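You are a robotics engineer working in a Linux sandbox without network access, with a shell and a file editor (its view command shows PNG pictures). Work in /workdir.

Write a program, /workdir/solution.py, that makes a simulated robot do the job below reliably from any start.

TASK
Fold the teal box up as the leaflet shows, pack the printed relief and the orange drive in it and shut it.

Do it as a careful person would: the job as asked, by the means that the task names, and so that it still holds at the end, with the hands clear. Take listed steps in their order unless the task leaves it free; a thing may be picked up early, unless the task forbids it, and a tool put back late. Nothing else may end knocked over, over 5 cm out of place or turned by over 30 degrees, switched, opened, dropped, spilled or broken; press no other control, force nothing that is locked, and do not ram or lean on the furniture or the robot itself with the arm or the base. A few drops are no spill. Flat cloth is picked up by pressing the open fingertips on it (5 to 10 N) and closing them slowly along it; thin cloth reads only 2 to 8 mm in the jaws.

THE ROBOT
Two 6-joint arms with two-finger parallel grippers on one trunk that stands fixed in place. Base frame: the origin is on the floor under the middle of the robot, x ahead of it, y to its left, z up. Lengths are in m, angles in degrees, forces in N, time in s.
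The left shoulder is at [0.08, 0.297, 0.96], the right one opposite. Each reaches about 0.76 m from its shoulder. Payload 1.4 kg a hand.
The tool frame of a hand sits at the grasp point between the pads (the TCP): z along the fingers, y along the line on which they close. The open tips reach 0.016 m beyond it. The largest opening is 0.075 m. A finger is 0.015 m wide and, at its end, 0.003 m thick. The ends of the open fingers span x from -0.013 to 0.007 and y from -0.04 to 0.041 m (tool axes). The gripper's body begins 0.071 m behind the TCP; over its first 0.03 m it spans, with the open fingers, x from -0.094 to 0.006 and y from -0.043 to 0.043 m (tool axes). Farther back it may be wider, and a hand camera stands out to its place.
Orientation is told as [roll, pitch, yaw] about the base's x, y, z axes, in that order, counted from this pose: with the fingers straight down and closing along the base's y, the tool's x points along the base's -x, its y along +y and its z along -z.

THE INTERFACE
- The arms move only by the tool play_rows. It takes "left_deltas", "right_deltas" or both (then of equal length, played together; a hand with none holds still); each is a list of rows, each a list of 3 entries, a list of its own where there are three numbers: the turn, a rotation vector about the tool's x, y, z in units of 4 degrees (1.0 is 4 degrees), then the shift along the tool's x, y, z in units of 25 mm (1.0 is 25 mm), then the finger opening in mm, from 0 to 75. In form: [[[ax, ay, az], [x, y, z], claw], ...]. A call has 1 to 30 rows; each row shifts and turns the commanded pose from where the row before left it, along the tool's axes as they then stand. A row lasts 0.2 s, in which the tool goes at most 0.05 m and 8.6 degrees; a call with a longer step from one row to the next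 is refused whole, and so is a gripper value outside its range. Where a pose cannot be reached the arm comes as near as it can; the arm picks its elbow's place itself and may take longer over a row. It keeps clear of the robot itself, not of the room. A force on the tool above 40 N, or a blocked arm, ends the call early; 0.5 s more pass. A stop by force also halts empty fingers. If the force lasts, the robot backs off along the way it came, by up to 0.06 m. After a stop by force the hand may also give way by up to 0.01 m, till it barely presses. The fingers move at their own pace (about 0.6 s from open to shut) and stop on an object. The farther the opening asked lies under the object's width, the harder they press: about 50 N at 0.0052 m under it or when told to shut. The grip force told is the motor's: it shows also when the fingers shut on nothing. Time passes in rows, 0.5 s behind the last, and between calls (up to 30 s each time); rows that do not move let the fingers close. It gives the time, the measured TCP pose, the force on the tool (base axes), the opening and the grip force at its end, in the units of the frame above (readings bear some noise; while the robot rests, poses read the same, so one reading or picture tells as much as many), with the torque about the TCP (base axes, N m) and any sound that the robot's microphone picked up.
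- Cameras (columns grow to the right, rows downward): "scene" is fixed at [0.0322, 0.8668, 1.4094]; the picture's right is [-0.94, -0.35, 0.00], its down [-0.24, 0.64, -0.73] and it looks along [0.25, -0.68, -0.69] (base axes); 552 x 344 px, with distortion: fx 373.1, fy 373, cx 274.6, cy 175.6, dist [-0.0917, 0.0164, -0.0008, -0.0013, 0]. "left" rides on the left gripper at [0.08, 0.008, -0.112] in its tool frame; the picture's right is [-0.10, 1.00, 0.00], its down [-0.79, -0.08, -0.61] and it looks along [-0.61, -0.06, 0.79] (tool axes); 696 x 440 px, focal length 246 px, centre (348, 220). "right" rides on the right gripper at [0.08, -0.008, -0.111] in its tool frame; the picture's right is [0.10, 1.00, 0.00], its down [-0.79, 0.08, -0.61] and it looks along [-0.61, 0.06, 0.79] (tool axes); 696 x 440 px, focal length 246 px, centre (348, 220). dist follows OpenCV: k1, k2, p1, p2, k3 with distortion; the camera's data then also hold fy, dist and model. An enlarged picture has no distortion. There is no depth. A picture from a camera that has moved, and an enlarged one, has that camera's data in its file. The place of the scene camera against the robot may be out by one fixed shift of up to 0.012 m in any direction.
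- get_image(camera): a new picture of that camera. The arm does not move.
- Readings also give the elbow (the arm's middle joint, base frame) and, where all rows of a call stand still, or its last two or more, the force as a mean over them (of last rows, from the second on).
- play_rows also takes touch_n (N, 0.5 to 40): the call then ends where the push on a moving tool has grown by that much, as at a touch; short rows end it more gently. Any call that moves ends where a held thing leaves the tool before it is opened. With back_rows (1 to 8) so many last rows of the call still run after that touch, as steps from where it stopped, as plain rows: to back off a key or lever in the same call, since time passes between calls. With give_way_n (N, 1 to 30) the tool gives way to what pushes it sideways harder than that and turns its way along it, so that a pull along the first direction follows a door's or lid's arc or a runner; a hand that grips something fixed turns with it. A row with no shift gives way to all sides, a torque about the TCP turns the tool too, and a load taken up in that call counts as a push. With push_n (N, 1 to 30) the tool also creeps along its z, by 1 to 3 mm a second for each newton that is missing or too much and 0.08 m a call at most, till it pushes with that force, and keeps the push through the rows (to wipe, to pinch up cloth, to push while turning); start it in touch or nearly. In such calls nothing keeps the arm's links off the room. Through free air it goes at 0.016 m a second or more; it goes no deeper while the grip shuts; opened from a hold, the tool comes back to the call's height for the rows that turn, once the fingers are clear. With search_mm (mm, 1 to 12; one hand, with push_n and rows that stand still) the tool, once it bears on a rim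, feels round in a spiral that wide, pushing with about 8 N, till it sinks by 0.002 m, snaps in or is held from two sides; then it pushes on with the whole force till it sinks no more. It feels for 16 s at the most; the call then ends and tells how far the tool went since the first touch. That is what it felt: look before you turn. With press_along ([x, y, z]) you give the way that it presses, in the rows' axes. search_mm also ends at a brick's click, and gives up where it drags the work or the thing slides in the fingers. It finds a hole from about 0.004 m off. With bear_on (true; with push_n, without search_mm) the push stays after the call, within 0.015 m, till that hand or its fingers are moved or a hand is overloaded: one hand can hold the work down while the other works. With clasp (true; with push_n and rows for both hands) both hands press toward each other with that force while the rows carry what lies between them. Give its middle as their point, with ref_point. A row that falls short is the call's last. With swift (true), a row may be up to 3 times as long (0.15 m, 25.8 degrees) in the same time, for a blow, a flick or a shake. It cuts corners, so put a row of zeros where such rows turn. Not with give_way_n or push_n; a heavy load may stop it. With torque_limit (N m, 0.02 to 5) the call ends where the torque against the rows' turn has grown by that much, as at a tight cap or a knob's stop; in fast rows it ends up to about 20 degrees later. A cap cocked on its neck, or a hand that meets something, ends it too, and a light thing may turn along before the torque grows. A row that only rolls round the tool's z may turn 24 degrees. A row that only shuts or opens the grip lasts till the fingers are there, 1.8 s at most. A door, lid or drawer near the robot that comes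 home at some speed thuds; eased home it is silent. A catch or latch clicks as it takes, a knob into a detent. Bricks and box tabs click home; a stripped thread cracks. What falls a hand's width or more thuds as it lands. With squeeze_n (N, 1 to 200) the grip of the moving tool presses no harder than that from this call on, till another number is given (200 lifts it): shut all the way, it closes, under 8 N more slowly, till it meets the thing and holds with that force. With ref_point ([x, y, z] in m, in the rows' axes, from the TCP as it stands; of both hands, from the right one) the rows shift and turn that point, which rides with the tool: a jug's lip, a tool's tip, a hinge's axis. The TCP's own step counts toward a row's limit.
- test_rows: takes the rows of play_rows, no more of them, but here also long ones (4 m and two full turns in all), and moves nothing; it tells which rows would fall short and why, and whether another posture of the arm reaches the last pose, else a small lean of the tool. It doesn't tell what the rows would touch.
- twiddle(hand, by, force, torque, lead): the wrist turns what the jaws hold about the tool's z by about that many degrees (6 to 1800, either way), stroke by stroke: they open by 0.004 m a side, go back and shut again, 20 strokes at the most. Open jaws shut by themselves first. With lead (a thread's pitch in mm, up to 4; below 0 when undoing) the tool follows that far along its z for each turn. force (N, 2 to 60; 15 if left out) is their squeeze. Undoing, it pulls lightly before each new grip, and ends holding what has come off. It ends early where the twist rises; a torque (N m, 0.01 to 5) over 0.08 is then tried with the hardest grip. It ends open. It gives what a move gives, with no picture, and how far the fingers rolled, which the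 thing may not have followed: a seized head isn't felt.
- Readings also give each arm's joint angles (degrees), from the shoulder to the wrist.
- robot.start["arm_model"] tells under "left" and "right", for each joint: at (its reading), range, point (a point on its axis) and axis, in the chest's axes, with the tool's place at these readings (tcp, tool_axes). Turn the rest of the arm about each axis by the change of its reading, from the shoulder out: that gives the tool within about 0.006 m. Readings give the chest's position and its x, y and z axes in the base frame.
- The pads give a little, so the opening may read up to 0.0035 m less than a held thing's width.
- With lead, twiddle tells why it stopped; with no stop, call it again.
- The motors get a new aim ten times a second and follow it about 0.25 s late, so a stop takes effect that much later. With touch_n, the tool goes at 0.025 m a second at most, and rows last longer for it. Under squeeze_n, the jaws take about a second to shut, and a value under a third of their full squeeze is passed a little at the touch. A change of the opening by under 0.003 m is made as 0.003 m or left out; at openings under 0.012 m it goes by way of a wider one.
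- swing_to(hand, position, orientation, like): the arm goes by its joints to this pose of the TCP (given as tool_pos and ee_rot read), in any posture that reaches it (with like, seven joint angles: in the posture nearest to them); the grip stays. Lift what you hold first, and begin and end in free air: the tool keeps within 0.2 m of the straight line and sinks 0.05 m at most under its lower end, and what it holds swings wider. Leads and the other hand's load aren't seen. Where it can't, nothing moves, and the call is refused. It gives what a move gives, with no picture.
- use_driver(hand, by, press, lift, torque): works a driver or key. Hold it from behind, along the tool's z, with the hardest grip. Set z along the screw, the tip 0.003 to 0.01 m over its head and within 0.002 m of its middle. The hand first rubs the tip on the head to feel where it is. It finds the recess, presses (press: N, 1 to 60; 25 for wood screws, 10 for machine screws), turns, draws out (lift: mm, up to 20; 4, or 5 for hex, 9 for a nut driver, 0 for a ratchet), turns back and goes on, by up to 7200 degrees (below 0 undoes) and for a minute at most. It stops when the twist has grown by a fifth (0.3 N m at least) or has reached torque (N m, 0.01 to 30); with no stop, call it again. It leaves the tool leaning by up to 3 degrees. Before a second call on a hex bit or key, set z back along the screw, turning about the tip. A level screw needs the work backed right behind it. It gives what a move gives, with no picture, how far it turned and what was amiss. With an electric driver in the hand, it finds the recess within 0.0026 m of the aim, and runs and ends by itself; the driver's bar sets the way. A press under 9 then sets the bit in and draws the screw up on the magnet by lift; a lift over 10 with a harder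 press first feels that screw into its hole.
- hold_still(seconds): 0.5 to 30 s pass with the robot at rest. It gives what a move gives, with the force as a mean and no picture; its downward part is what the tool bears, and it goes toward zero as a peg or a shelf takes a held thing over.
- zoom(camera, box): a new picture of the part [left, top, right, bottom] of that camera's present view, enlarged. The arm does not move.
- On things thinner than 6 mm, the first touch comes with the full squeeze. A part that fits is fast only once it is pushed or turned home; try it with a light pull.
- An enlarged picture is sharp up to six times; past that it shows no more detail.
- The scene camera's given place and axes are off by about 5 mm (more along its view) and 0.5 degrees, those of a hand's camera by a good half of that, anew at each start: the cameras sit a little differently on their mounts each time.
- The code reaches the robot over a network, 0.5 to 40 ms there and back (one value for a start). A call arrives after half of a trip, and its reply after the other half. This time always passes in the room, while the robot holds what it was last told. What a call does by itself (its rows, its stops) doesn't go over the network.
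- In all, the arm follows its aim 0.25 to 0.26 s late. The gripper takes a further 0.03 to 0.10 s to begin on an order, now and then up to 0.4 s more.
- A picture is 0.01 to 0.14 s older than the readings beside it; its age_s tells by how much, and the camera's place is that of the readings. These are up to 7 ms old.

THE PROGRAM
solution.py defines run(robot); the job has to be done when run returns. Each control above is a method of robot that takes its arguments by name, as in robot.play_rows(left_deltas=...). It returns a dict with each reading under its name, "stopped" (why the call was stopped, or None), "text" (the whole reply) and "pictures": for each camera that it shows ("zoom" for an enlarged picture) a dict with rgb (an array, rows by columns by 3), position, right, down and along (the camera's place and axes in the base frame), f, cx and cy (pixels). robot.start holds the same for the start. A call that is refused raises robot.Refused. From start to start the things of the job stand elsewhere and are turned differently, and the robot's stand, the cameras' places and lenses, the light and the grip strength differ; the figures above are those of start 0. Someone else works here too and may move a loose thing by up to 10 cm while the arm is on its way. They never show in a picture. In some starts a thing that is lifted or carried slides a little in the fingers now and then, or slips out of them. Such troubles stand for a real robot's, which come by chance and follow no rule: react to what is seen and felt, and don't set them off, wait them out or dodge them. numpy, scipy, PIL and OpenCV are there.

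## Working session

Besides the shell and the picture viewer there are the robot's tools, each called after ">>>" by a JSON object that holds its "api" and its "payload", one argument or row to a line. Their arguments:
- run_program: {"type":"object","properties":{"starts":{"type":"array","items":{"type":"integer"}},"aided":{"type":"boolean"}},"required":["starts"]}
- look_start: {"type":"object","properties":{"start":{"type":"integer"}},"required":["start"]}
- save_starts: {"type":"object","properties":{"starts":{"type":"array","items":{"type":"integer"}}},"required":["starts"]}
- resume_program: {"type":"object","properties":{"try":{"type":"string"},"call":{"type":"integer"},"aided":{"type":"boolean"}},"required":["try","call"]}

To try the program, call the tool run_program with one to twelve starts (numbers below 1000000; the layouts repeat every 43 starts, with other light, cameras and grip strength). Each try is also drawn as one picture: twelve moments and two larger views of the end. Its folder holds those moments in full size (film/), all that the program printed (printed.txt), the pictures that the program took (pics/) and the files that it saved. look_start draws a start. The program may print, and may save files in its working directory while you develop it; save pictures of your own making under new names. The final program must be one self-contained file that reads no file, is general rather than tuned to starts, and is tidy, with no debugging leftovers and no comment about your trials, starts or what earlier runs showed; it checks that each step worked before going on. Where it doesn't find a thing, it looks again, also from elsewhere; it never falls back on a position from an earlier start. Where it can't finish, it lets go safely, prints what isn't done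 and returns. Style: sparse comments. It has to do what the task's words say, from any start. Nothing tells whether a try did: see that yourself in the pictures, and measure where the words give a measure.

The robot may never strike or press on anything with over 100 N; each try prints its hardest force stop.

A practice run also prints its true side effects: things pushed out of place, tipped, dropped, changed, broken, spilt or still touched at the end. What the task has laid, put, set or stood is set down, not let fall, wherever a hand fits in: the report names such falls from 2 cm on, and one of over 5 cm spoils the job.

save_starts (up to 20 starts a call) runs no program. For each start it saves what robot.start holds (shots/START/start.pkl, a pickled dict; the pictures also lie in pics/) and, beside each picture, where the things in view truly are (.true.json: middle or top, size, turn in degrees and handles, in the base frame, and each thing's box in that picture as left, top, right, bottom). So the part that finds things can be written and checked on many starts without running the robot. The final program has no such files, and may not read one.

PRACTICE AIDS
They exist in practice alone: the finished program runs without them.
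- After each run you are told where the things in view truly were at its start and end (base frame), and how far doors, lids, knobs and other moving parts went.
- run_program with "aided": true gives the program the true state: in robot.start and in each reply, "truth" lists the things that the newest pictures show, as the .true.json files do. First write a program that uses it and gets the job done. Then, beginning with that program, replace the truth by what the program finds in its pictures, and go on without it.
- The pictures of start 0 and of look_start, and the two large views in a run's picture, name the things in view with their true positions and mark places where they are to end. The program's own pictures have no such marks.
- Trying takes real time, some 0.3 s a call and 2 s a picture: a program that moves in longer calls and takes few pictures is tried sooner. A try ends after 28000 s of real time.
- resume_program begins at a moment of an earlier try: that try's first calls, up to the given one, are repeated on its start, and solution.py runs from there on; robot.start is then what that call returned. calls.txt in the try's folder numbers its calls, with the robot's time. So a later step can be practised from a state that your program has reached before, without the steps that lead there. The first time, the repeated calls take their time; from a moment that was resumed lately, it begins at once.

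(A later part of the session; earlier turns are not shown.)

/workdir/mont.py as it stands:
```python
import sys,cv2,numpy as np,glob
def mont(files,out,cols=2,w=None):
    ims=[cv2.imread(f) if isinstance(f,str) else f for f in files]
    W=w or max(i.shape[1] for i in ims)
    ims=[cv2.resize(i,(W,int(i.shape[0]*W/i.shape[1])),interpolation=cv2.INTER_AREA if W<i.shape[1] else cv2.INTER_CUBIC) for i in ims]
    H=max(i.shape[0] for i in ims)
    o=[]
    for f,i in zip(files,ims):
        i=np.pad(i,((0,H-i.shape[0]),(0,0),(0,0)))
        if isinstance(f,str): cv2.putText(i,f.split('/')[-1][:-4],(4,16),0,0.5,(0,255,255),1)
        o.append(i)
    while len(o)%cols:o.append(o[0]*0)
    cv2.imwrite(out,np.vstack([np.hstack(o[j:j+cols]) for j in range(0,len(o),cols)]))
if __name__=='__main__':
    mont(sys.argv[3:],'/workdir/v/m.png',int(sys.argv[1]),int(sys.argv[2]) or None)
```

>>> {"api": "run_program", "payload": {
  "starts": [13,10,17,5],
  "aided": true
}}

```text
start 13: the program ran to its end; ended at 781 s after 551 calls; force stops 0; side effects: none; picture: runs/099_start13/film.png
truly, at the start (base frame, m): teal box middle [0.419, 0.055, 0.741], turned -10.0 degrees; printed relief middle [0.403, -0.168, 0.752], turned 171.0 degrees; teal box inside top [0.419, 0.056, 0.743], turned -10.0 degrees; orange drive middle [0.538, -0.239, 0.749], turned 114.0 degrees; teal box left side middle [0.317, 0.073, 0.741], turned to 0.0 degrees (shut 90.0, open 0.0); teal box left back ear middle [0.337, 0.179, 0.741], turned to 0.0 degrees (shut 90.0, open 0.0); teal box left front ear middle [0.298, -0.035, 0.741], turned to -0.0 degrees (shut 90.0, open 0.0); teal box back wall middle [0.438, 0.161, 0.741], turned to -0.0 degrees (shut 90.0, open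 0.0); teal box front wall middle [0.399, -0.052, 0.741], turned to -0.0 degrees (shut 90.0, open 0.0); teal box wall top middle [0.395, -0.076, 0.741], turned to 0.0 degrees (shut 90.0, open 0.0); teal box inner wall middle [0.39, -0.1, 0.741], turned to 0.0 degrees (shut 90.0, open 0.0); teal box right side middle [0.52, 0.036, 0.741], turned to 0.0 degrees (shut 90.0, open 0.0); teal box left lid wing middle [0.365, 0.282, 0.741], turned to 0.0 degrees (shut 90.0, open 0.0); teal box right back ear middle [0.539, 0.142, 0.741], turned to 0.0 degrees (shut 90.0, open 0.0); teal box lid middle [0.457, 0.262, 0.741], turned to 0.0 degrees (shut 90.0, open 0.0); teal box right front ear middle [0.5, -0.072, 0.741], turned to -0.0 degrees (shut 90.0, open 0.0)
truly, at the end (base frame, m): teal box middle [0.412, 0.209, 0.742], turned 0.0 degrees; printed relief middle [0.403, -0.168, 0.752], turned 171.0 degrees; teal box inside top [0.412, 0.211, 0.743], turned 0.0 degrees; orange drive middle [0.538, -0.239, 0.749], turned 114.0 degrees; teal box left side middle [0.33, 0.209, 0.763], turned to 87.5 degrees (shut 90.0, open 0.0); teal box left back ear middle [0.354, 0.292, 0.764], turned to 89.8 degrees (shut 90.0, open 0.0); teal box right back ear middle [0.47, 0.293, 0.764], turned to 88.2 degrees (shut 90.0, open 0.0); teal box right side middle [0.495, 0.209, 0.763], turned to 87.4 degrees (shut 90.0, open 0.0); teal box back wall middle [0.412, 0.317, 0.742], turned to -0.1 degrees (shut 90.0, open 0.0); teal box wall top middle [0.413, 0.087, 0.771], turned to 34.7 degrees (shut 90.0, open 0.0); teal box inner wall middle [0.413, 0.104, 0.786], turned to 74.3 degrees (shut 90.0, open 0.0); teal box left front ear middle [0.357, 0.123, 0.764], turned to 84.9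 degrees (shut 90.0, open 0.0); teal box right front ear middle [0.468, 0.122, 0.764], turned to 82.5 degrees (shut 90.0, open 0.0); teal box front wall middle [0.413, 0.105, 0.755], turned to 37.6 degrees (shut 90.0, open 0.0); teal box lid middle [0.412, 0.42, 0.741], turned to 0.0 degrees (shut 90.0, open 0.0); teal box left lid wing middle [0.319, 0.423, 0.742], turned to 0.3 degrees (shut 90.0, open 0.0)
truly, parts that move: teal box left side turns from 90 (shut) to 0 (open) degrees: 0 at the start, 0 to 147.1 on the way, 87.5 at the end; teal box left back ear turns from 90 (shut) to 0 (open) degrees: 0 at the start, -25.6 to 156.9 on the way, 89.8 at the end; teal box left front ear turns from 90 (shut) to 0 (open) degrees: -0 at the start, -25.5 to 149.4 on the way, 84.9 at the end; teal box back wall turns from 90 (shut) to 0 (open) degrees: -0 at the start, -1.4 to 6.4 on the way, -0.1 at the end; teal box front wall turns from 90 (shut) to 0 (open) degrees: -0 at the start, -0.2 to 99.4 on the way, 37.6 at the end; teal box wall top turns from 90 (shut) to 0 (open) degrees: 0 at the start, -4.9 to 145.5 on the way, 34.7 at the end; teal box inner wall turns from 90 (shut) to 0 (open) degrees: 0 at the start, 0 to 127.8 on the way, 74.3 at the end; teal box right side turns from 90 (shut) to 0 (open) degrees: 0 at the start, 0 to 148.2 on the way, 87.4 at the end
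47.8  -1.8] [-5.3 -3.2 -0.8] fro=57/57 top=61/36 inn=50/74
468 >> roll_over t=701
474 up in [-45.2  87.7] out [ 1.6 35.8] F [ 1.9  0.2 -0.4] gap 69.9 1 s-=87 fe-=88 bac=3 fro=73 top=36 inn=74 s+=87
478 189.23544519228807 in [-38.6  53.1] out [-1.9 36. ] F [ 0.  -2.1 -1.1] gap 40.5 1 fro=75
480 170 in [-34.4  46. ] out [ 3.2 18.7] F [-0.5 -1.6  0.9] gap 46.4 0 fro=58 top=39 fe+=86
483 185 in [-33.9  30.8] out [4.1 9.8] F [-0.8 -0.2  2.4] gap 43.5 0 s-=90 fro=56 top=41 inn=83 s+=90 fe+=88
484 STOP stopped in row 2 (right hand): the held thing left the tool; the commanded pose is now the measured one
485 200 in [-34.3  29.5] out [ 1.2 12.1] F [-2.8 -1.7  6. ] gap 39.5 8 fro=59 top=25 inn=99
489 215 in [-30.6  29. ] out [ 3.2 13. ] F [0.7 2.1 6. ] gap 37.4 14 fro=62 top=7 inn=115
493 230 in [-31.9  28.1] out [ 1.4 13.8] F [1.3 1.5 2.6] gap 36.3 34 fe-=98 fro=65 top=-3 inn=124 fe+=98
497 245 in [-32.8  30.8] out [ 1.6 19.3] F [-0.4 -0.5  2.1] gap 36.3 33 s-=92 fe-=104 bac=2 fro=68 s+=92 fe+=104
501 258 in [-35.  34.] out [-0.2 23.9] F [-0.8  0.4  3.5] gap 36.3 33 
505 270 in [-34.1  32. ] out [ 0.8 22.1] F [0.  0.5 3.1] gap 36.3 33 fro=71
506 clamp in [-38.8  41.6] out [-2.8 35.4] F [-0.3 -0.5  6.1] gap 36.5 35 bac=6
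508 look r 195 0.64 [402.4 146.6  -0.6] [-5.6 -3.4 -0.6] fro=58/57 top=51/18 inn=42/74
508 >> roll_over t=741
515 up in [-45.   89.1] out [ 1.7 37.8] F [ 1.3  0.5 -1.1] gap 69.5 0 s-=87 fe-=86 fro=57 top=18 inn=74 s+=88 fe+=86
519 171.06139629180728 in [-38.3  68.5] out [-2.1 40.9] F [-0.4 -0.4 -0.4] gap 45.6 0 fro=52
523 170 in [-33.5  46.3] out [ 3.6 19.8] F [1.3 0.  1.1] gap 45.6 1 fro=56 top=42 inn=78
525 185 in [-33.5  45.1] out [ 3.5 23.5] F [-1.  -2.   6.2] gap 42.9 1 
527 200 in [-34.6  44.2] out [ 1.  25.4] F [-0.3 -0.9  9.2] gap 40.3 2 s-=90 fe-=88 top=45 s+=90
531 215 in [-32.7  43.5] out [-1.4 27.3] F [-1.5  2.   7.6] gap 35.3 2 
535 230 in [-31.3  43.7] out [-4.3 31.6] F [-0.1  0.8  9. ] gap 29.6 1 fro=54
539 245 in [-30.  44.] out [-8.4 36.6] F [-1.4  0.4  8.3] gap 22.8 10 top=39 inn=85
543 258 in [-27.8  44.1] out [-10.1  39.1] F [-1.4  0.9 11.7] gap 18.4 22 fro=56 top=25 inn=99 fe+=88
547 270 in [-27.1  44.1] out [-10.4  39.4] F [-1.   0.4 10.3] gap 17.3 31 top=21 inn=103
548 clamp in [11.8 -0.9] out [15.8 -0.9] F [-0.4  0.3  1.3] gap 4.0 0 s-=88 fe-=85 fro=33 top=35 inn=74 s+=88 fe+=82
551 look r 141 0.52 [408.8 190.1  -0.8] [ -3.2 -18.9  -0.8] fro=94/38 top=81/35 inn=51/74 fe-=90/85 fe+=90/82
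Trouble: the front wall does not lock

start 10: the program ran to its end; ended at 948 s after 612 calls; force stops 0; side effects: none; picture: runs/099_start10/film.png
truly, at the start (base frame, m): teal box middle [0.447, -0.016, 0.741], turned -27.0 degrees; printed relief middle [0.389, -0.267, 0.752], turned 79.0 degrees; teal box inside top [0.448, -0.014, 0.743], turned -27.0 degrees; orange drive middle [0.628, -0.201, 0.749], turned -34.0 degrees; teal box inner wall middle [0.376, -0.157, 0.741], turned to 0.0 degrees (shut 90.0, open 0.0); teal box wall top middle [0.387, -0.135, 0.741], turned to -0.0 degrees (shut 90.0, open 0.0); teal box front wall middle [0.398, -0.113, 0.741], turned to -0.0 degrees (shut 90.0, open 0.0); teal box left front ear middle [0.306, -0.068, 0.741], turned to -0.0 degrees (shut 90.0, open 0.0); teal box right front ear middle [0.489, -0.161, 0.741], turned to -0.0 degrees (shut 90.0, open 0.0); teal box left lid wing middle [0.46, 0.217, 0.741], turned to 0.0 degrees (shut 90.0, open 0.0); teal box left side middle [0.355, 0.03, 0.741], turned to 0.0 degrees (shut 90.0, open 0.0); teal box right side middle [0.539, -0.062, 0.741], turned to 0.0 degrees (shut 90.0, open 0.0); teal box left back ear middle [0.404, 0.126, 0.741], turned to 0.0 degrees (shut 90.0, open 0.0); teal box lid flap middle [0.587, 0.261, 0.741], turned to 0.0 degrees (shut 90.0, open 0.0); teal box lid middle [0.542, 0.173, 0.741], turned to 0.0 degrees (shut 90.0, open 0.0); teal box back wall middle [0.496, 0.081, 0.741], turned to -0.0 degrees (shut 90.0, open 0.0)
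truly, at the end (base frame, m): teal box middle [0.394, 0.129, 0.741], turned -11.0 degrees; printed relief middle [0.389, -0.267, 0.752], turned 79.0 degrees; teal box inside top [0.394, 0.131, 0.743], turned -11.0 degrees; orange drive middle [0.628, -0.201, 0.749], turned -34.0 degrees; teal box back wall middle [0.415, 0.236, 0.742], turned to 0.1 degrees (shut 90.0, open 0.0); teal box left back ear middle [0.353, 0.223, 0.765], turned to 88.7 degrees (shut 90.0, open 0.0); teal box inner wall middle [0.375, 0.032, 0.793], turned to 79.2 degrees (shut 90.0, open 0.0); teal box wall top middle [0.371, 0.016, 0.778], turned to 15.9 degrees (shut 90.0, open 0.0); teal box right back ear middle [0.469, 0.199, 0.766], turned to 89.4 degrees (shut 90.0, open 0.0); teal box front wall middle [0.374, 0.031, 0.758], turned to 50.7 degrees (shut 90.0, open 0.0); teal box left front ear middle [0.322, 0.056, 0.765], turned to 84.4 degrees (shut 90.0, open 0.0); teal box lid middle [0.436, 0.337, 0.742], turned to -0.1 degrees (shut 90.0, open 0.0); teal box right front ear middle [0.433, 0.032, 0.766], turned to 81.2 degrees (shut 90.0, open 0.0); teal box left side middle [0.312, 0.146, 0.763], turned to 85.3 degrees (shut 90.0, open 0.0); teal box left lid wing middle [0.345, 0.358, 0.742], turned to 0.4 degrees (shut 90.0, open 0.0); teal box right side middle [0.477, 0.113, 0.763], turned to 82.7 degrees (shut 90.0, open 0.0)
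truly, parts that move: teal box inner wall turns from 90 (shut) to 0 (open) degrees: 0 at the start, -0.7 to 132.7 on the way, 79.2 at the end; teal box wall top turns from 90 (shut) to 0 (open) degrees: -0 at the start, -6.9 to 131.5 on the way, 15.9 at the end; teal box front wall turns from 90 (shut) to 0 (open) degrees: -0 at the start, -0.1 to 91.3 on the way, 50.7 at the end; teal box left front ear turns from 90 (shut) to 0 (open) degrees: -0 at the start, -15 to 148 on the way, 84.4 at the end; teal box right front ear turns from 90 (shut) to 0 (open) degrees: -0 at the start, -6.2 to 142.2 on the way, 81.2 at the end; teal box left lid wing turns from 90 (shut) to 0 (open) degrees: 0 at the start, 0 to 0.4 on the way, 0.4 at the end; teal box left side turns from 90 (shut) to 0 (open) degrees: 0 at the start, 0 to 143.3 on the way, 85.3 at the end; teal box right side turns from 90 (shut) to 0 (open) degrees: 0 at the start, 0 to 138.7 on the way, 82.7 at the end
ap 69.6 1 inn=77 top=30 fro=66 fe-=86 fe+=84 s-=84 s+=81 bac=4
547 188.48108834643278 in [-39.8  57.2] out [-2.9 38.9] F [ 0.5  0.7 -0.1] gap 41.2 0 fro=75 fe+=86
549 170 in [-35.5  50.5] out [ 2.6 22.9] F [-0.9 -1.7  1.5] gap 47.0 0 inn=79 top=32 fro=63 fe+=95
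552 185 in [-35.8  46.1] out [ 1.7 22.3] F [2.  2.7 4. ] gap 44.4 2 inn=83 fro=66 fe+=98 s+=85
553 200 in [-34.4  42.5] out [ 1.  22.6] F [0.2 1.4 5.4] gap 40.7 2 inn=87 top=34 fe-=87 fe+=96 s-=88 s+=89
556 STOP stopped in row 2 (right hand): the held thing left the tool; the commanded pose is now the measured one
557 215 in [-30.4  40. ] out [ 0.3 23.9] F [-0.3  1.7  6.7] gap 34.6 3 inn=95 top=29 fro=68 fe+=88
561 230 in [-29.4  39.8] out [-1.  27.1] F [0.5 1.3 5.9] gap 31.1 12 inn=109 top=14 fro=71 s-=90
565 245 in [-28.8  38.8] out [-3.  29.9] F [-1.   0.8  7.1] gap 27.3 28 inn=128 top=-6 fro=76 fe-=90 fe+=90
569 258 in [-27.4  37.7] out [-4.6 31.2] F [-2.   0.1  8. ] gap 23.7 33 inn=130 fro=80 s+=91
573 270 in [-25.8  37.3] out [-5.9 31.8] F [-0.7  1.   7.2] gap 20.7 31 inn=133 fro=83 s-=91
574 clamp in [-16.   29.4] out [-6.5 28.4] F [2.3 3.  8. ] gap 9.5 33 inn=129 top=42 fro=91
576 look r 230 0.89 [389.8 131.5 -11. ] [ 2.8 -0.5  0. ] fro=54/52 top=82/30 inn=26/79 fe-=90/84 fe+=90/82
576 >> roll_over t=913
585 up in [-48.4  97.4] out [-3.7 43.7] F [-0.1  0.4 -1.1] gap 70.0 0 inn=79 top=29 fro=52 fe-=84 fe+=81 s-=84 s+=81
589 186.21614596380425 in [-50.4  68. ] out [-14.8  47.6] F [ 0.1 -0.6  0.3] gap 41.0 0 
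591 170 in [-33.8  46.2] out [ 3.7 19.4] F [-0.7 -0.4 -0.1] gap 46.1 0 fro=41
594 185 in [-35.1  20.6] out [3.6 1.7] F [-2.4 -1.6  0.4] gap 43.1 0 inn=86 top=33 fro=47 fe-=86 fe+=95
598 200 in [-35.9  18.4] out [1.5 1.9] F [0.  2.1 2.2] gap 40.9 4 inn=90 top=28 fro=50 fe-=88 fe+=97 s+=83
601 215 in [-32.9  17.5] out [2.6 2.6] F [1.9 0.5 2.9] gap 38.5 28 inn=108 top=10 fro=52
604 230 in [-30.9  16.2] out [5.3 3.3] F [0.7 1.6 0.9] gap 38.4 34 fro=56 fe-=92 fe+=101 s+=85
605 245 in [-28.5  13.9] out [8.8 4.7] F [-1.3 -1.   0.9] gap 38.4 34 fro=61 fe-=99 fe+=108 s-=87 s+=86
608 258 in [-25.9  13.4] out [11.7  5.7] F [0.6 0.8 1.3] gap 38.4 34 fe+=110 s+=88
609 270 in [-20.1  12.8] out [17.7  5.6] F [0.8 1.2 1.1] gap 38.4 34 fro=63 fe-=101 s-=88
610 clamp in [-18.8  13.1] out [19.5 10.8] F [ 0.  -1.1  1.7] gap 38.4 33 fro=69 fe-=107 fe+=118 s-=91 s+=92
612 look r 223 0.86 [397.5 128.4 -11.6] [ 3.5 -0.6 -0.6] fro=52/51 top=55/16 inn=45/79 fe-=90/84 fe+=90/81
Trouble: the front wall does not lock

start 17: the program ran to its end; ended at 114 s after 73 calls; force stops 0; side effects: none; picture: runs/099_start17/film.png
truly, at the start (base frame, m): teal box middle [0.386, 0.273, 0.741], turned -161.0 degrees; printed relief middle [0.354, -0.123, 0.752], turned -72.0 degrees; teal box inside top [0.386, 0.272, 0.743], turned -161.0 degrees; orange drive middle [0.677, -0.1, 0.749], turned -61.0 degrees; teal box right side middle [0.288, 0.239, 0.741], turned to 0.0 degrees (shut 90.0, open 0.0); teal box right back ear middle [0.324, 0.137, 0.741], turned to 0.0 degrees (shut 90.0, open 0.0); teal box back wall middle [0.422, 0.171, 0.741], turned to -0.0 degrees (shut 90.0, open 0.0); teal box front wall middle [0.35, 0.375, 0.741], turned to -0.0 degrees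 (shut 90.0, open 0.0); teal box right front ear middle [0.252, 0.343, 0.741], turned to -0.0 degrees (shut 90.0, open 0.0); teal box wall top middle [0.341, 0.399, 0.741], turned to -0.0 degrees (shut 90.0, open 0.0); teal box left side middle [0.483, 0.307, 0.741], turned to 0.0 degrees (shut 90.0, open 0.0); teal box inner wall middle [0.333, 0.422, 0.741], turned to 0.0 degrees (shut 90.0, open 0.0); teal box left back ear middle [0.518, 0.206, 0.741], turned to 0.0 degrees (shut 90.0, open 0.0); teal box left front ear middle [0.446, 0.411, 0.741], turned to -0.0 degrees (shut 90.0, open 0.0); teal box lid middle [0.456, 0.074, 0.741], turned to 0.0 degrees (shut 90.0, open 0.0); teal box right lid wing middle [0.369, 0.04, 0.741], turned to 0.0 degrees (shut 90.0, open 0.0)
truly, at the end (base frame, m): teal box middle [0.331, 0.306, 0.742], turned -129.0 degrees; printed relief middle [0.389, -0.203, 0.752], turned -90.0 degrees; teal box inside top [0.332, 0.305, 0.743], turned -129.0 degrees; orange drive middle [0.677, -0.1, 0.749], turned -61.0 degrees; teal box right back ear middle [0.35, 0.159, 0.742], turned to 0.2 degrees (shut 90.0, open 0.0); teal box back wall middle [0.415, 0.238, 0.742], turned to -0.0 degrees (shut 90.0, open 0.0); teal box right lid wing middle [0.439, 0.099, 0.742], turned to 0.7 degrees (shut 90.0, open 0.0); teal box lid middle [0.495, 0.174, 0.741], turned to 0.0 degrees (shut 90.0, open 0.0); teal box right side middle [0.266, 0.226, 0.742], turned to 0.2 degrees (shut 90.0, open 0.0); teal box left back ear middle [0.479, 0.319, 0.742], turned to 0.3 degrees (shut 90.0, open 0.0); teal box left lid wing middle [0.556, 0.245, 0.742], turned to 0.4 degrees (shut 90.0, open 0.0); teal box lid flap middle [0.572, 0.112, 0.742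], turned to 0.0 degrees (shut 90.0, open 0.0); teal box left side middle [0.396, 0.387, 0.742], turned to 0.4 degrees (shut 90.0, open 0.0); teal box right front ear middle [0.181, 0.296, 0.742], turned to -0.0 degrees (shut 90.0, open 0.0); teal box front wall middle [0.247, 0.374, 0.742], turned to 0.0 degrees (shut 90.0, open 0.0); teal box wall top middle [0.227, 0.39, 0.742], turned to 0.0 degrees (shut 90.0, open 0.0)
truly, parts that move: teal box right side turns from 90 (shut) to 0 (open) degrees: 0 at the start, 0 to 0.2 on the way, 0.2 at the end; teal box right back ear turns from 90 (shut) to 0 (open) degrees: 0 at the start, 0 to 0.2 on the way, 0.2 at the end; teal box back wall turns from 90 (shut) to 0 (open) degrees: -0 at the start, -0 to -0 on the way, -0 at the end; teal box front wall turns from 90 (shut) to 0 (open) degrees: -0 at the start, -0 to -0 on the way, 0 at the end; teal box right front ear turns from 90 (shut) to 0 (open) degrees: -0 at the start, -0 to -0 on the way, -0 at the end; teal box wall top turns from 90 (shut) to 0 (open) degrees: -0 at the start, -0 to -0 on the way, 0 at the end; teal box left side turns from 90 (shut) to 0 (open) degrees: 0 at the start, 0 to 0.4 on the way, 0.4 at the end; teal box inner wall turns from 90 (shut) to 0 (open) degrees: 0 at the start, 0 to 0 on the way, 0 at the end
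0 sight (np.int64(375), np.float64(0.99))
3 sight (np.int64(269), np.float64(0.99))
5 sight (np.int64(259), np.float64(0.94))
7 sight (np.int64(233), np.float64(0.98))
9 sight (np.int64(258), np.float64(0.95))
11 sight (np.int64(316), np.float64(0.98))
15 sight (np.int64(311), np.float64(0.97))
18 sight (np.int64(248), np.float64(0.95))
20 sight (np.int64(247), np.float64(0.94))
22 sight (np.int64(304), np.float64(0.92))
24 sight (np.int64(309), np.float64(0.96))
24 >> survey t=31
28 spy relief 0.95 0.89 [ 353. -119.  107.] [-1.  4. -1.]
28 spy relief 0.91 1.00 [ 356. -119.  108.] [2. 4. 0.]
28 spy drive 0.79 1.00 [675. -95. 118.] [-2.  5. -1.]
ground 205.0 -395.0 [0, 0, 620, 605]
29 >> fold_sides t=39
29 >> drag [385. 140.   0.] t=39
33 spy relief 0.93 1.00 [ 353. -119.  109.] [-1.  4.  1.]
33 >> take relief [ 352.8 -118.3  -71. ] t=43
36 spy relief 0.96 1.00 [ 351. -120.  109.] [-3.  3.  1.]
44 >> put [ 390.  -199.3  -90. ] t=58
51 spy relief 0.92 1.00 [ 390. -200.   91.] [1. 3. 1.]
61 look l 274 0.99 [ 347.5  320.3 -162.3] [-4.5  0.3 -0.3] 
61 >> drag [385. 140.   0.] t=86
Trouble: the box is not where it was expected

start 5: the program ran to its end; ended at 1083 s after 655 calls; force stops 0; side effects: none; picture: runs/099_start5/film.png
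truly, at the start (base frame, m): teal box middle [0.492, 0.023, 0.741], turned -3.0 degrees; printed relief middle [0.367, -0.213, 0.752], turned 2.0 degrees; teal box inside top [0.492, 0.024, 0.743], turned -3.0 degrees; orange drive middle [0.572, -0.335, 0.749], turned 17.0 degrees; teal box left back ear middle [0.394, 0.136, 0.741], turned to 0.0 degrees (shut 90.0, open 0.0); teal box left side middle [0.389, 0.028, 0.741], turned to 0.0 degrees (shut 90.0, open 0.0); teal box left lid wing middle [0.409, 0.241, 0.741], turned to 0.0 degrees (shut 90.0, open 0.0); teal box back wall middle [0.497, 0.131, 0.741], turned to -0.0 degrees (shut 90.0, open 0.0); teal box left front ear middle [0.383, -0.082, 0.741], turned to -0.0 degrees (shut 90.0, open 0.0); teal box lid middle [0.502, 0.234, 0.741], turned to 0.0 degrees (shut 90.0, open 0.0); teal box front wall middle [0.486, -0.085, 0.741], turned to -0.0 degrees (shut 90.0, open 0.0); teal box wall top middle [0.485, -0.11, 0.741], turned to 0.0 degrees (shut 90.0, open 0.0); teal box inner wall middle [0.483, -0.135, 0.741], turned to 0.0 degrees (shut 90.0, open 0.0); teal box right back ear middle [0.6, 0.125, 0.741], turned to 0.0 degrees (shut 90.0, open 0.0); teal box right side middle [0.595, 0.017, 0.741], turned to 0.0 degrees (shut 90.0, open 0.0); teal box lid flap middle [0.508, 0.332, 0.741], turned to 0.0 degrees (shut 90.0, open 0.0)
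truly, at the end (base frame, m): teal box middle [0.387, 0.144, 0.741], turned 3.0 degrees; printed relief middle [0.419, 0.15, 0.755], turned 92.0 degrees; teal box inside top [0.387, 0.145, 0.743], turned 3.0 degrees; orange drive middle [0.353, 0.138, 0.752], turned 92.0 degrees; teal box left back ear middle [0.326, 0.224, 0.763], turned to 89.3 degrees (shut 90.0, open 0.0); teal box back wall middle [0.383, 0.231, 0.763], turned to 87.1 degrees (shut 90.0, open 0.0); teal box right back ear middle [0.44, 0.23, 0.763], turned to 89.3 degrees (shut 90.0, open 0.0); teal box lid middle [0.387, 0.151, 0.783], turned to 93.6 degrees (shut 90.0, open 0.0); teal box left lid wing middle [0.31, 0.145, 0.767], turned to 90.2 degrees (shut 90.0, open 0.0); teal box left side middle [0.305, 0.14, 0.763], turned to 89.6 degrees (shut 90.0, open 0.0); teal box right lid wing middle [0.462, 0.151, 0.767], turned to 95.2 degrees (shut 90.0, open 0.0); teal box right side middle [0.469, 0.147, 0.763], turned to 89.6 degrees (shut 90.0, open 0.0); teal box wall top middle [0.391, 0.06, 0.784], turned to 93.9 degrees (shut 90.0, open 0.0); teal box lid flap middle [0.39, 0.068, 0.765], turned to 85.9 degrees (shut 90.0, open 0.0); teal box left front ear middle [0.336, 0.058, 0.763], turned to 89.5 degrees (shut 90.0, open 0.0); teal box inner wall middle [0.391, 0.064, 0.763], turned to 85.2 degrees (shut 90.0, open 0.0)
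truly, parts that move: teal box left back ear turns from 90 (shut) to 0 (open) degrees: 0 at the start, -16.7 to 156.5 on the way, 89.3 at the end; teal box left side turns from 90 (shut) to 0 (open) degrees: 0 at the start, 0 to 143.7 on the way, 89.6 at the end; teal box left lid wing turns from 90 (shut) to 0 (open) degrees: 0 at the start, 0 to 151 on the way, 90.2 at the end; teal box back wall turns from 90 (shut) to 0 (open) degrees: -0 at the start, -0.3 to 90.6 on the way, 87.1 at the end; teal box left front ear turns from 90 (shut) to 0 (open) degrees: -0 at the start, -16.3 to 150.9 on the way, 89.5 at the end; teal box lid turns from 90 (shut) to 0 (open) degrees: 0 at the start, -0.8 to 93.6 on the way, 93.6 at the end; teal box front wall turns from 90 (shut) to 0 (open) degrees: -0 at the start, -0.2 to 92.7 on the way, 89.3 at the end; teal box wall top turns from 90 (shut) to 0 (open) degrees: 0 at the start, 0 to 142.7 on the way, 93.9 at the end
 top=75/84
546 sq in [-42.9  -0.5] out [15.8 -2.5] F [ 0.7  0.3 18. ] gap 58.8 3 fla=64
547 roll in [-46.4   3.9] out [-7.3 23.9] F [-0.4  2.  22.6] gap 43.9 0 fla=110
551 look l 214 0.81 [362.4 144.    2.9] [-23.6  -1.   -0.1] fla=62/61 top=75/84
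551 >> pack t=910
554 look l 214 0.86 [364.1 144.7   3.2] [-21.9  -0.3   0.2] top=75/84
555 spy relief None
555 spy drive None
560 spy relief 0.97 1.00 [ 345. -214.    1.] [-22.  -1.  -1.]
560 >> take relief [ 347. -214. -179.] t=919
563 spy relief 0.76 1.00 [ 341. -213.    2.] [-26.   0.   0.]
571 >> put [396.8 150.5 -86.8] t=936
580 look l 206 0.79 [364.3 145.1   3.3] [-21.7   0.1   0.3] top=75/84
581 spy relief 0.97 1.00 [398. 151.  92.] [-20.   0.  -1.]
581 spy drive None
586 spy drive 0.87 1.00 [ 551. -338.   15.] [-21.  -3.  -2.]
586 >> take drive [ 552.9 -337.5 -165. ] t=959
589 spy drive 0.88 1.00 [ 553. -336.   18.] [-19.  -1.   1.]
599 >> put [331.1 147.2 -86.7] t=980
608 look l 212 0.82 [364.2 143.7   3.1] [-21.8  -1.3   0.1] top=75/84
609 spy relief 0.97 1.00 [398. 150.  93.] [-20.  -1.   0.]
609 spy drive 0.85 1.00 [330. 139.  92.] [-22.   0.  -1.]
611 >> shut t=1000
611 >> steady t=1000
614 look r 221 0.60 [364.6 147.6   2.9] [-21.4   2.6  -0.1] top=75/84
618 steady in [-4.8 49. ] out [-4.8 49. ] F [ 0.  -1.6 14. ] gap 0.0 18 top=91 inn=88 fla=61
621 look l 192 0.75 [362.8 143.6   2.9] [-23.2  -0.4  -0.1] fla=62/61 top=75/92 inn=95/87
621 >> raise_lid t=1012
627 grip in [208.9  12.4] out [211.3  11.1] F [0.4 0.2 0.1] gap 2.7 14 fro=90
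630 look l 255 0.83 [364.6 142.6   2.6] [-22.4  -1.4  -0.4] bac=11/0 lid=3/-1 top=75/93 inn=95/86
630 >> swing_lid t=1028
632 upright in [-71.7 153.7] out [-71.7 153.7] F [-0.9  1.9  0.4] gap 0.0 0 lid=34 top=94 inn=86
633 swung in [-117.2  107.5] out [-117.2  107.5] F [0.2 0.2 1.5] gap 0.0 0 lid=62
634 >> tuck t=1040
636 look r 180 0.68 [368.3 144.6   2.4] [-18.7   0.6   0.4] lid=61/62 top=75/94 inn=95/85
637 take in [-45.2 102.9] out [16.1 81.8] F [-0.6  0.8  0.8] gap 64.9 0 bac=91 lid=67
641 stop in [ 6.2 -1. ] out [ 6.2 -1. ] F [-0.2 -0.1 13.6] gap 0.0 0 
643 look r 147 0.57 [368.2 143.4   2.6] [-18.8  -0.6   0.6] lid=64/67 top=75/94 inn=95/85
645 tuck in [-38.5  77.1] out [-15.4  53.5] F [ 0.7 -2.6  0.7] gap 33.0 0 bac=86 lid=84 fla=96
646 pressed in [-31.6  52.9] out [-1.7 52.6] F [1.3 1.  9.3] gap 29.9 0 lid=93 fla=86
651 look r 161 0.74 [366.4 143.5   2.8] [-20.6  -0.5  -0.2] bac=89/87 lid=94/94 top=75/94 inn=95/85 fla=61/86
The box is folded, packed and shut.
```

View /workdir/runs/099_start5/film.png

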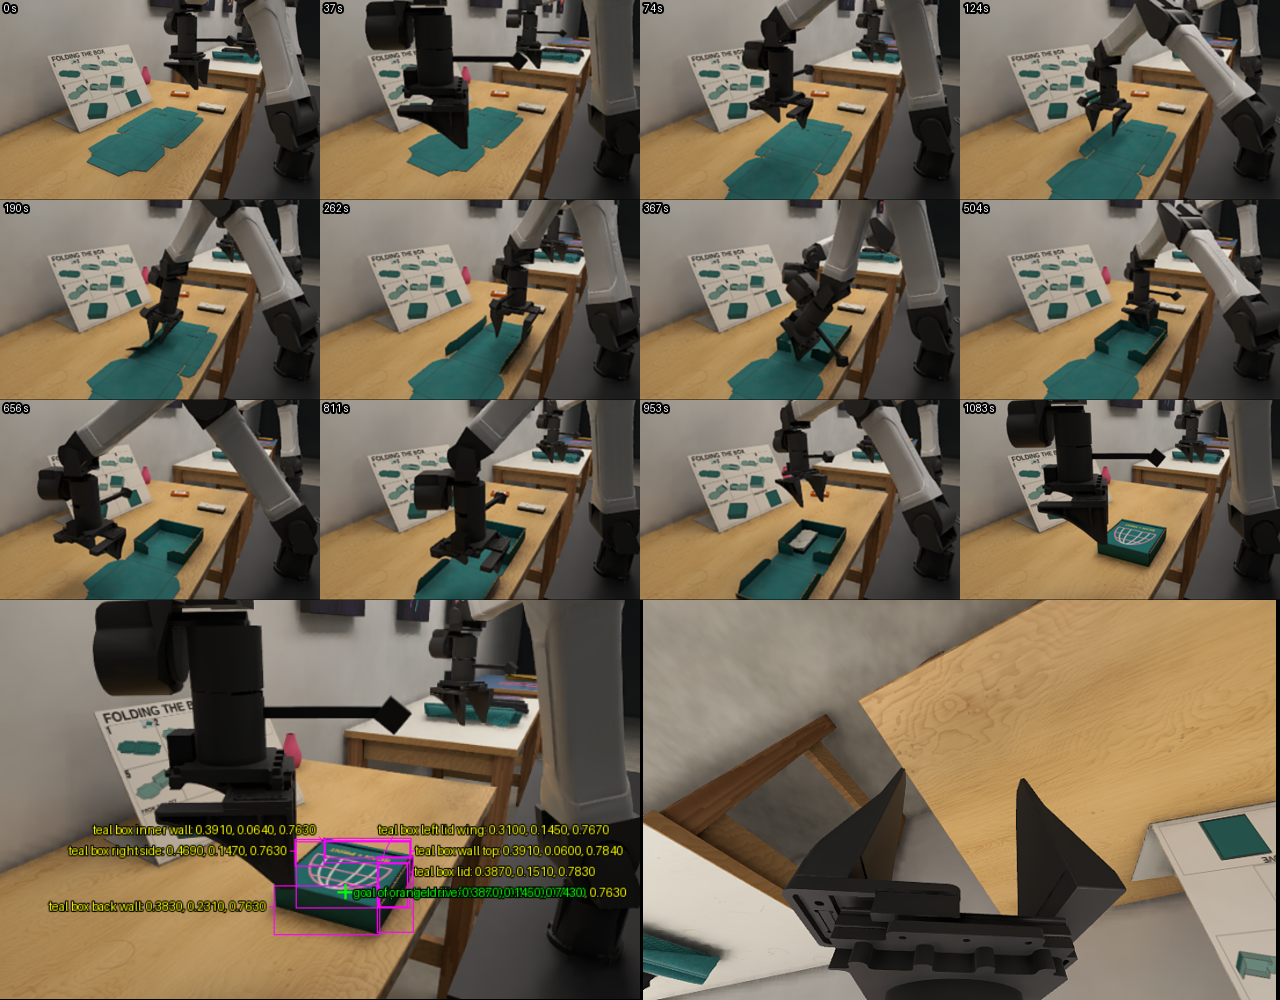

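```bash
cd /workdir; cp -r src st/src_099; for s in 5 13 10; do echo "== $s"; awk '/>> raise_front/{p=1} p{print; n++} /look r/{if(p&&++k==2)exit}' runs/099_start$s/printed.txt | grep -v " sq " | cut -c1-165; done
```

```text
== 5
290 >> raise_front t=505
298 roll in [-25.3   2.5] out [31.2 31.8] F [ 0.8 -2.3 21.7] gap 63.6 0 fro=47
302 look l 277 0.73 [373.3 144.3  -1.3] [-21.7  -2.7  -0.3] fro=28/23 top=79/81 fe+=94/88
309 roll in [-31.    2.7] out [14.  25.9] F [ 1.7 -2.4 20.4] gap 50.7 0 fe-=94 fro=80 top=76
313 look l 253 0.76 [373.5 145.3  -1.3] [-21.5  -1.7  -0.3] fro=44/42 top=79/76 fe+=93/88
320 roll in [-38.    2.2] out [ 6.  22.8] F [ 1.8 -5.9 21.8] gap 48.6 13 fe-=119 fro=93 top=71 fe+=156
324 look l 263 0.87 [373.6 145.9  -1.4] [-21.4  -2.1  -0.4] fro=54/53 top=75/71
329 look r 150 0.83 [375.7 149.1  -1.4] [-19.3   1.1  -0.4] 
329 >> roll_over t=569
332 up in [-47.7  77.8] out [ 2.  27.5] F [ 0.1 -4.1  0.1] gap 70.7 2 s-=84 fe-=101 fro=89 fe+=93
335 152.78370458689676 in [-29.8  64.8] out [ 2.6 29. ] F [ 0.8 -0.8 -0.6] gap 48.3 2 fe-=90 fro=84
337 170 in [-32.5  48.4] out [ 4.1 21.9] F [-0.2 -1.4  2.5] gap 45.2 1 s-=88 fe-=92 fro=82 top=90 fe+=96
341 185 in [-36.   40.5] out [ 3.8 18.3] F [ 0.8 -1.6  4.3] gap 45.6 0 s-=90 top=93 inn=16 s+=91
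342 STOP stopped in row 2 (right hand): the held thing left the tool; the commanded pose is now the measured one
345 200 in [-34.3  30.4] out [ 0.6 13.6] F [-0.2  1.6  4.2] gap 38.8 1 fe-=89 fro=85 top=87 inn=40 fe+=93
349 215 in [-31.6  16.1] out [0.7 2.6] F [1.  2.4 3. ] gap 35.0 1 fro=88 top=98 inn=44 fe+=90
350 230 in [-25.7  12.5] out [0.4 3.7] F [1.1 1.1 2.3] gap 27.5 2 inn=54
351 245 in [-22.8  10.5] out [0.4 5. ] F [-1.5 -2.1  2. ] gap 23.8 17 inn=60
355 258 in [-17.7   9.3] out [1.3 5.4] F [0.3 0.  0.9] gap 19.4 31 top=85 inn=79
359 270 in [-16.3   9.4] out [2.  5.6] F [0.3 1.2 1.7] gap 18.7 31 top=83 inn=83
360 clamp in [-13.5   9.6] out [4.2 8.2] F [-0.5  0.   2. ] gap 17.7 30 top=81 inn=85
362 look r 175 0.64 [375.4 148.8  -0.4] [-21.6   1.8  -0.4] fro=88/88 top=75/81 inn=95/86
== 13
318 >> raise_front t=527
326 roll in [-25.3   2.5] out [30.9 32.2] F [ 0.3 -1.8 22.8] gap 63.6 0 fro=48 top=92 s+=85 fe+=82
330 look l 300 0.70 [402.5 147.   -3.9] [-5.5 -3.   0.1] fro=16/23 top=96/83 inn=0/5
337 roll in [-27.    2.7] out [23.8 29.5] F [ 0.4 -1.6 21.2] gap 57.4 0 fe-=87 fro=69 s+=82 fe+=85
341 look l 259 0.78 [402.7 147.3  -3.8] [-5.3 -2.7  0.2] fro=37/36 top=85/82 inn=0/5
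348 roll in [-34.    3.3] out [ 6.4 23.5] F [ 0.1 -1.5 22.2] gap 45.2 0 s-=76 fe-=143 fro=99 top=68 inn=4 s+=76 fe+=146
352 look l 221 0.73 [402.8 147.9  -4. ] [-5.2 -2.1 -0. ] fro=55/57 top=72/68 s-=83/75
358 look r 143 0.83 [401.8 145.7  -4.2] [-6.2 -3.3 -0.2] top=73/68
358 >> roll_over t=590
363 up in [-47.2  76.3] out [ 2.3 25.9] F [-2.1 -5.   0.4] gap 70.7 2 fe-=102 fro=84 top=66 fe+=101
366 151.06171218994865 in [-30.4  65. ] out [ 1.6 27.3] F [-0.3 -0.8 -1.2] gap 49.4 1 s-=78 fe-=96 top=64 s+=79 fe+=96
368 170 in [-32.5  51.7] out [ 4.6 23.8] F [-0.6 -0.6  1.7] gap 46.4 0 s-=84 fe-=101 top=80 inn=6 s+=84 fe+=100
372 185 in [-31.9  39.9] out [ 6.1 18.7] F [-0.3 -2.4  6.7] gap 43.5 0 s-=91 fe-=97 fro=82 top=93 inn=14 s+=91 fe+=95
376 200 in [-35.4  37.1] out [ 1.2 18.9] F [ 0.1 -1.4  8.7] gap 40.9 2 fro=84 inn=16 fe+=89
377 215 in [-30.9  32.6] out [ 0.6 18.8] F [-1.8 -5.8 11.9] gap 34.4 14 top=82 inn=40
378 230 in [-28.7  14.1] out [0.2 5.1] F [-3.  -1.1  3.8] gap 30.2 3 fe-=90 fro=88 top=98 inn=49
380 STOP stopped in row 1 (right hand): the held thing left the tool; the commanded pose is now the measured one
383 245 in [-20.8   8.9] out [1.6 3.2] F [0.4 1.7 1.8] gap 23.2 8 top=96 inn=63
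385 258 in [-18.9   9.2] out [2.7 4.6] F [0.7 2.4 1. ] gap 22.0 32 inn=64
389 270 in [-16.5   8.5] out [4.7 3.9] F [0.6 0.3 2.4] gap 21.7 29 top=92 inn=68
390 clamp in [-15.6  13.6] out [ 4.8 11.6] F [-0.8 -1.4  2.8] gap 20.5 33 bac=2 top=90 inn=72
392 look r 185 0.60 [401.7 139.4  -3.2] [-5.3 -2.6 -0.2] fro=58/58 top=63/79 inn=52/36
== 10
384 >> raise_front t=693
392 roll in [-25.4   4. ] out [28.  31.1] F [-0.8 -0.4 23.5] gap 59.9 0 top=82 fro=42
396 look l 267 0.88 [386.5 156.8 -12. ] [ 3.5 -1.2  0. ] fro=16/19 top=84/74
403 roll in [-25.3   3.8] out [24.7 29.7] F [-0.1 -0.7 21.9] gap 56.4 0 fro=60 fe+=83
407 look l 309 0.84 [386.5 156.4 -12. ] [ 3.5 -1.6 -0. ] fro=35/31 top=74/74
414 roll in [-32.7   3.9] out [ 7.3 24.5] F [ 0.8 -0.6 24.1] gap 44.9 0 top=62 fro=91 fe-=104 fe+=104 s+=81
418 look l 275 0.87 [386.9 156.2 -12. ] [ 3.9 -0.8 -0. ] fro=53/52 top=64/62
425 look r 165 0.78 [386.1 159.  -12.2] [ 3.1  2.  -0.2] 
425 >> roll_over t=756
428 up in [-45.6  76.1] out [ 3.8 26.7] F [-1.7 -5.   1.3] gap 69.9 1 fro=86 fe-=96 fe+=97
432 141.4007548834303 in [-25.4  79.2] out [ 3.  35.2] F [ 0.3 -2.3 -0.1] gap 52.4 0 top=60
435 170 in [-33.1  51.2] out [ 4.5 23.8] F [-1.1 -3.   2.7] gap 46.6 0 inn=8 top=83 fro=83 fe-=90 fe+=90 s-=87 s+=87
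439 185 in [-34.3  40.2] out [ 3.8 18.8] F [-0.3 -1.9  4.6] gap 43.7 1 inn=16 top=93 s-=90 s+=90
440 200 in [-32.6  35.1] out [ 2.8 18.3] F [-0.7 -1.   7.3] gap 39.2 1 inn=31 top=88
441 STOP stopped in row 2 (right hand): the held thing left the tool; the commanded pose is now the measured one
445 215 in [-31.5  15.9] out [0.1 2.8] F [1.1 2.7 3.8] gap 34.2 1 inn=45 top=98 fro=88
446 230 in [-27.1  11.6] out [0.  2.6] F [-0.1 -0.9  1.1] gap 28.6 3 inn=54
450 245 in [-22.5  10.4] out [0.3 4.7] F [0.7 2.1 1.4] gap 23.5 14 inn=61
453 258 in [-18.    9.9] out [2.4 5.5] F [-0.5  1.6  1.3] gap 20.9 32 inn=72 top=89
454 270 in [-14.8   9.8] out [5.  5.7] F [0.4 1.3 1.9] gap 20.2 33 inn=75 top=88
455 clamp in [-12.2  12.2] out [ 6.3 10.7] F [-0.7 -1.5  1.9] gap 18.6 30 inn=81 top=84
457 look r 235 0.87 [386.9 151.7 -11.3] [ 3.9  0.7 -0.3] fro=53/52 top=84/72 inn=28/42 fe+=90/84
```

```bash
cd /workdir && for s in 10 13 5; do echo "== $s"; awk '/>> fold_sides/{p=1} /raise_front/{exit} p' runs/099_start$s/printed.txt | grep -E "drag|look|held|ear|STOP" | sed -E 's/ look ([lr]) [0-9]+ [0-9.]+ \[ *([0-9]+)\.[0-9]* +([0-9]+)\.[0-9]* +([-0-9.]+) *\] \[[^]]*\]/ \1(\2 \3 \4)/; s/held in.*F (\[[^]]*\]) gap [0-9.]+ [0-9]+/held \1/' | tr '\n' ';' | cut -c1-2600; echo; done; ls runs/099_start17/pics | tail -8;  python3 mont.py 3 560 runs/099_start17/film/*{08,09,10,11}*.png $(ls runs/099_start17/pics/*left.png | tail -1)
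```

```text
== 10
27 >> drag [385. 140.   0.] t=37;36 l(388 99 -15.1) ;36 >> drag [385. 140.   0.] t=60;44 l(382 128 -7.3) ;44 >> drag [385. 140.   0.] t=76;52 l(383 132 -4.) ;56 l(382 131 -4.) s+=1/0;66 l(383 131 -4.1) s+=3/4;76 l(384 132 -3.9) s+=2/5;86 l(374 131 -4.5) s+=7/12;96 l(373 131 -4.4) s+=27/29;106 l(373 131 -4.4) s+=44/46;116 l(366 132 -4.2) s+=71/72;124 held [ 3.1 -0.3 14.9] ;128 l(347 134 -5.9) s+=81/81;136 held [ 3.4 -0.4 15.9] ;140 l(334 136 -6.9) s+=82/82;149 held [ 3.4 -0.8 15.7] ;153 l(315 141 -9.1) s+=82/82;153 >> drag [385. 140.   0.] t=285;163 l(351 141 -8.) ;163 >> drag [385. 140.   0.] t=307;171 l(367 138 -6.9) ;175 l(367 137 -6.9) s-=1/0;183 l(365 137 -7.) s-=9/12;191 l(364 137 -7.1) s-=20/23;199 l(363 136 -7.3) s-=31/34;209 l(362 136 -7.5) s-=45/47;220 l(362 136 -7.7) s-=76/77;228 held [-3.8  0.6 15.7] fe-=-15 s-=143 be-=-15;232 l(364 133 -7.9) s-=85/85;232 >> tuck_ears t=430;240 ear 0 fe-=-1 s-=85 s+=80 be-=-1 be+=156;243 l(366 139 -7.6) be+=92/90;246 ear 0 s-=81 be-=156 be+=90;249 l(366 138 -7.4) be-=90/90;258 ear 0 fe+=142 be-=90;261 r(368 140 -7.5) fe+=80/81;265 ear 0 fe-=148 fe+=81;268 r(367 140 -7.5) fe-=84/84;281 l(367 138 -7.5) top=1/1;290 l(375 144 -10.2) top=2/4;299 l(380 150 -11.2) top=7/6;309 l(380 150 -11.4) top=8/7;317 l(381 151 -11.6) top=13/12;327 l(382 152 -11.7) top=14/13;337 l(382 153 -11.7) top=18/16;347 l(383 152 -11.8) top=25/20;357 l(384 154 -11.7) top=26/22;367 l(384 154 -11.8) top=30/26;375 l(384 154 -11.8) top=38/34;384 l(385 154 -12.2) top=81/74;

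== 13
35 >> drag [405. 140.   0.] t=46;44 l(399 120 -5.5) ;44 >> drag [405. 140.   0.] t=65;52 l(402 132 -2.6) ;56 l(402 132 -2.7) s+=0/0;66 l(403 131 -2.8) s+=6/10;75 l(402 131 -2.7) s+=26/29;85 l(401 131 -2.7) s+=43/45;96 l(400 131 -2.8) s+=80/80;104 held [ 2.4 -1.1 16.6] s+=148 be+=-28 fe+=-28;108 l(396 132 -2.9) s+=88/88 be+=0/-12 fe+=0/-12;112 l(398 130 -2.8) s-=0/0 be+=0/-12 fe+=0/-12;122 l(395 131 -2.8) s-=8/12 be+=0/-12 fe+=0/-12;132 l(393 130 -2.9) s-=24/27 be+=0/-12 fe+=0/-12;142 l(392 130 -3.1) s-=37/39 be+=0/-12 fe+=0/-12;152 l(391 130 -3.6) s-=76/77 be+=0/-12 fe+=0/-12;160 held [-3.3  1.3 16.7] s-=147 be-=-26 fe-=-25;164 l(393 129 -3.6) s-=87/87 be-=0/-10 fe-=0/-10 be+=0/-12 fe+=0/-12;164 >> tuck_ears t=266;174 ear 0 s-=87 be-=-10 fe-=-10 s+=85 be+=154;177 l(392 130 -3.4) be+=90/89 be-=0/-10 fe-=0/-10 fe+=0/-12;182 ear 0 s-=81 be-=157 be+=89;185 l(392 130 -3.2) be-=91/91 fe-=0/-10 fe+=0/-12;195 ear 8 be-=91 s+=90 fe+=140;198 r(397 127 -3.) fe+=80/80 fe-=0/-10;202 ear 0 s-=90 fe-=149 s+=86 fe+=79;205 r(397 127 -3.2) fe-=87/85 s-=80/87;220 l(397 129 -3.5) top=2/0;228 l(398 130 -3.4) top=5/5;238 l(398 137 -3.3) top=7/7;249 l(401 142 -3.8) top=9/8;258 l(401 143 -3.9) top=12/12;265 STOP stopped in row 10 (left hand): the held thing left the tool; the commanded pose is now the measured one;270 l(402 146 -3.7) top=14/13;279 l(402 145 -3.8) top=22/20;288 l(403 145 -3.8) top=28/26;299 l(401 146 -3.9) top=37/33;308 l(402 147 -3.9) top=48/43;318 l(401 146 -3.9) top=89/82 inn=0/5;

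== 5
33 >> drag [385. 140.   0.] t=43;42 l(414 111 1.7) ;42 >> drag [385. 140.   0.] t=62;50 l(392 135 2.2) ;54 l(392 135 2.) s+=1/0;63 l(391 135 2.) s+=4/6;73 l(380 135 1.2) s+=12/14;83 l(378 136 1.2) s+=28/31;92 l(376 135 1.3) s+=69/70;100 l(375 137 1.1) s+=81/81;108 held [ 2.9 -2.5 16. ] be+=-29 s+=148 fe+=-28;112 l(372 137 0.2) s+=89/88 be+=0/-14 fe+=0/-13;116 l(372 137 0.5) s-=1/0 be+=0/-14 fe+=0/-13;125 l(370 137 0.5) s-=9/12 be+=0/-14 fe+=0/-13;134 l(368 137 0.4) s-=24/26 be+=0/-14 fe+=0/-13;144 l(367 137 0.2) s-=36/38 be+=0/-14 fe+=0/-13;153 l(366 137 -0.1) s-=76/77 be+=0/-14 fe+=0/-13;160 held [-2.7  0.  16. ] be-=-17 s-=144 fe-=-16;164 l(365 137 0.) s-=86/85 be+=0/-13 fe+=0/-13;164 >> tuck_ears t=283;172 ear 0 be-=-3 s-=85 fe-=-2 be+=153 s+=85;175 l(366 138 -0.2) be+=90/89 fe+=0/-13;180 ear 0 be-=156 s-=82 be+=89;183 l(366 136 -0.2) be-=91/91 fe+=0/-13;194 ear 8 be-=91 s+=90 fe+=141;197 r(370 138 -0.3) fe+=79/80;201 ear 8 s+=86 fe+=148;204 r(370 140 -0.5) fe+=86/88;207 ear 0 fe-=151 fe+=88;210 r(367 140 0.1) fe-=86/86;225 l(371 137 0.1) top=2/0;235 l(373 138 -1.) top=3/4;244 l(372 142 -0.9) top=8/9;253 l(372 142 -1.5) top=16/16;262 l(373 143 -1.2) top=26/24;272 l(373 143 -1.3) top=36/33;281 l(373 143 -1.3) top=46/42;290 l(373 144 -1.3) top=86/80;

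075_left.json
075_left.png
089_left.json
089_left.png
090_left.json
090_left.png
091_left.json
091_left.png
```

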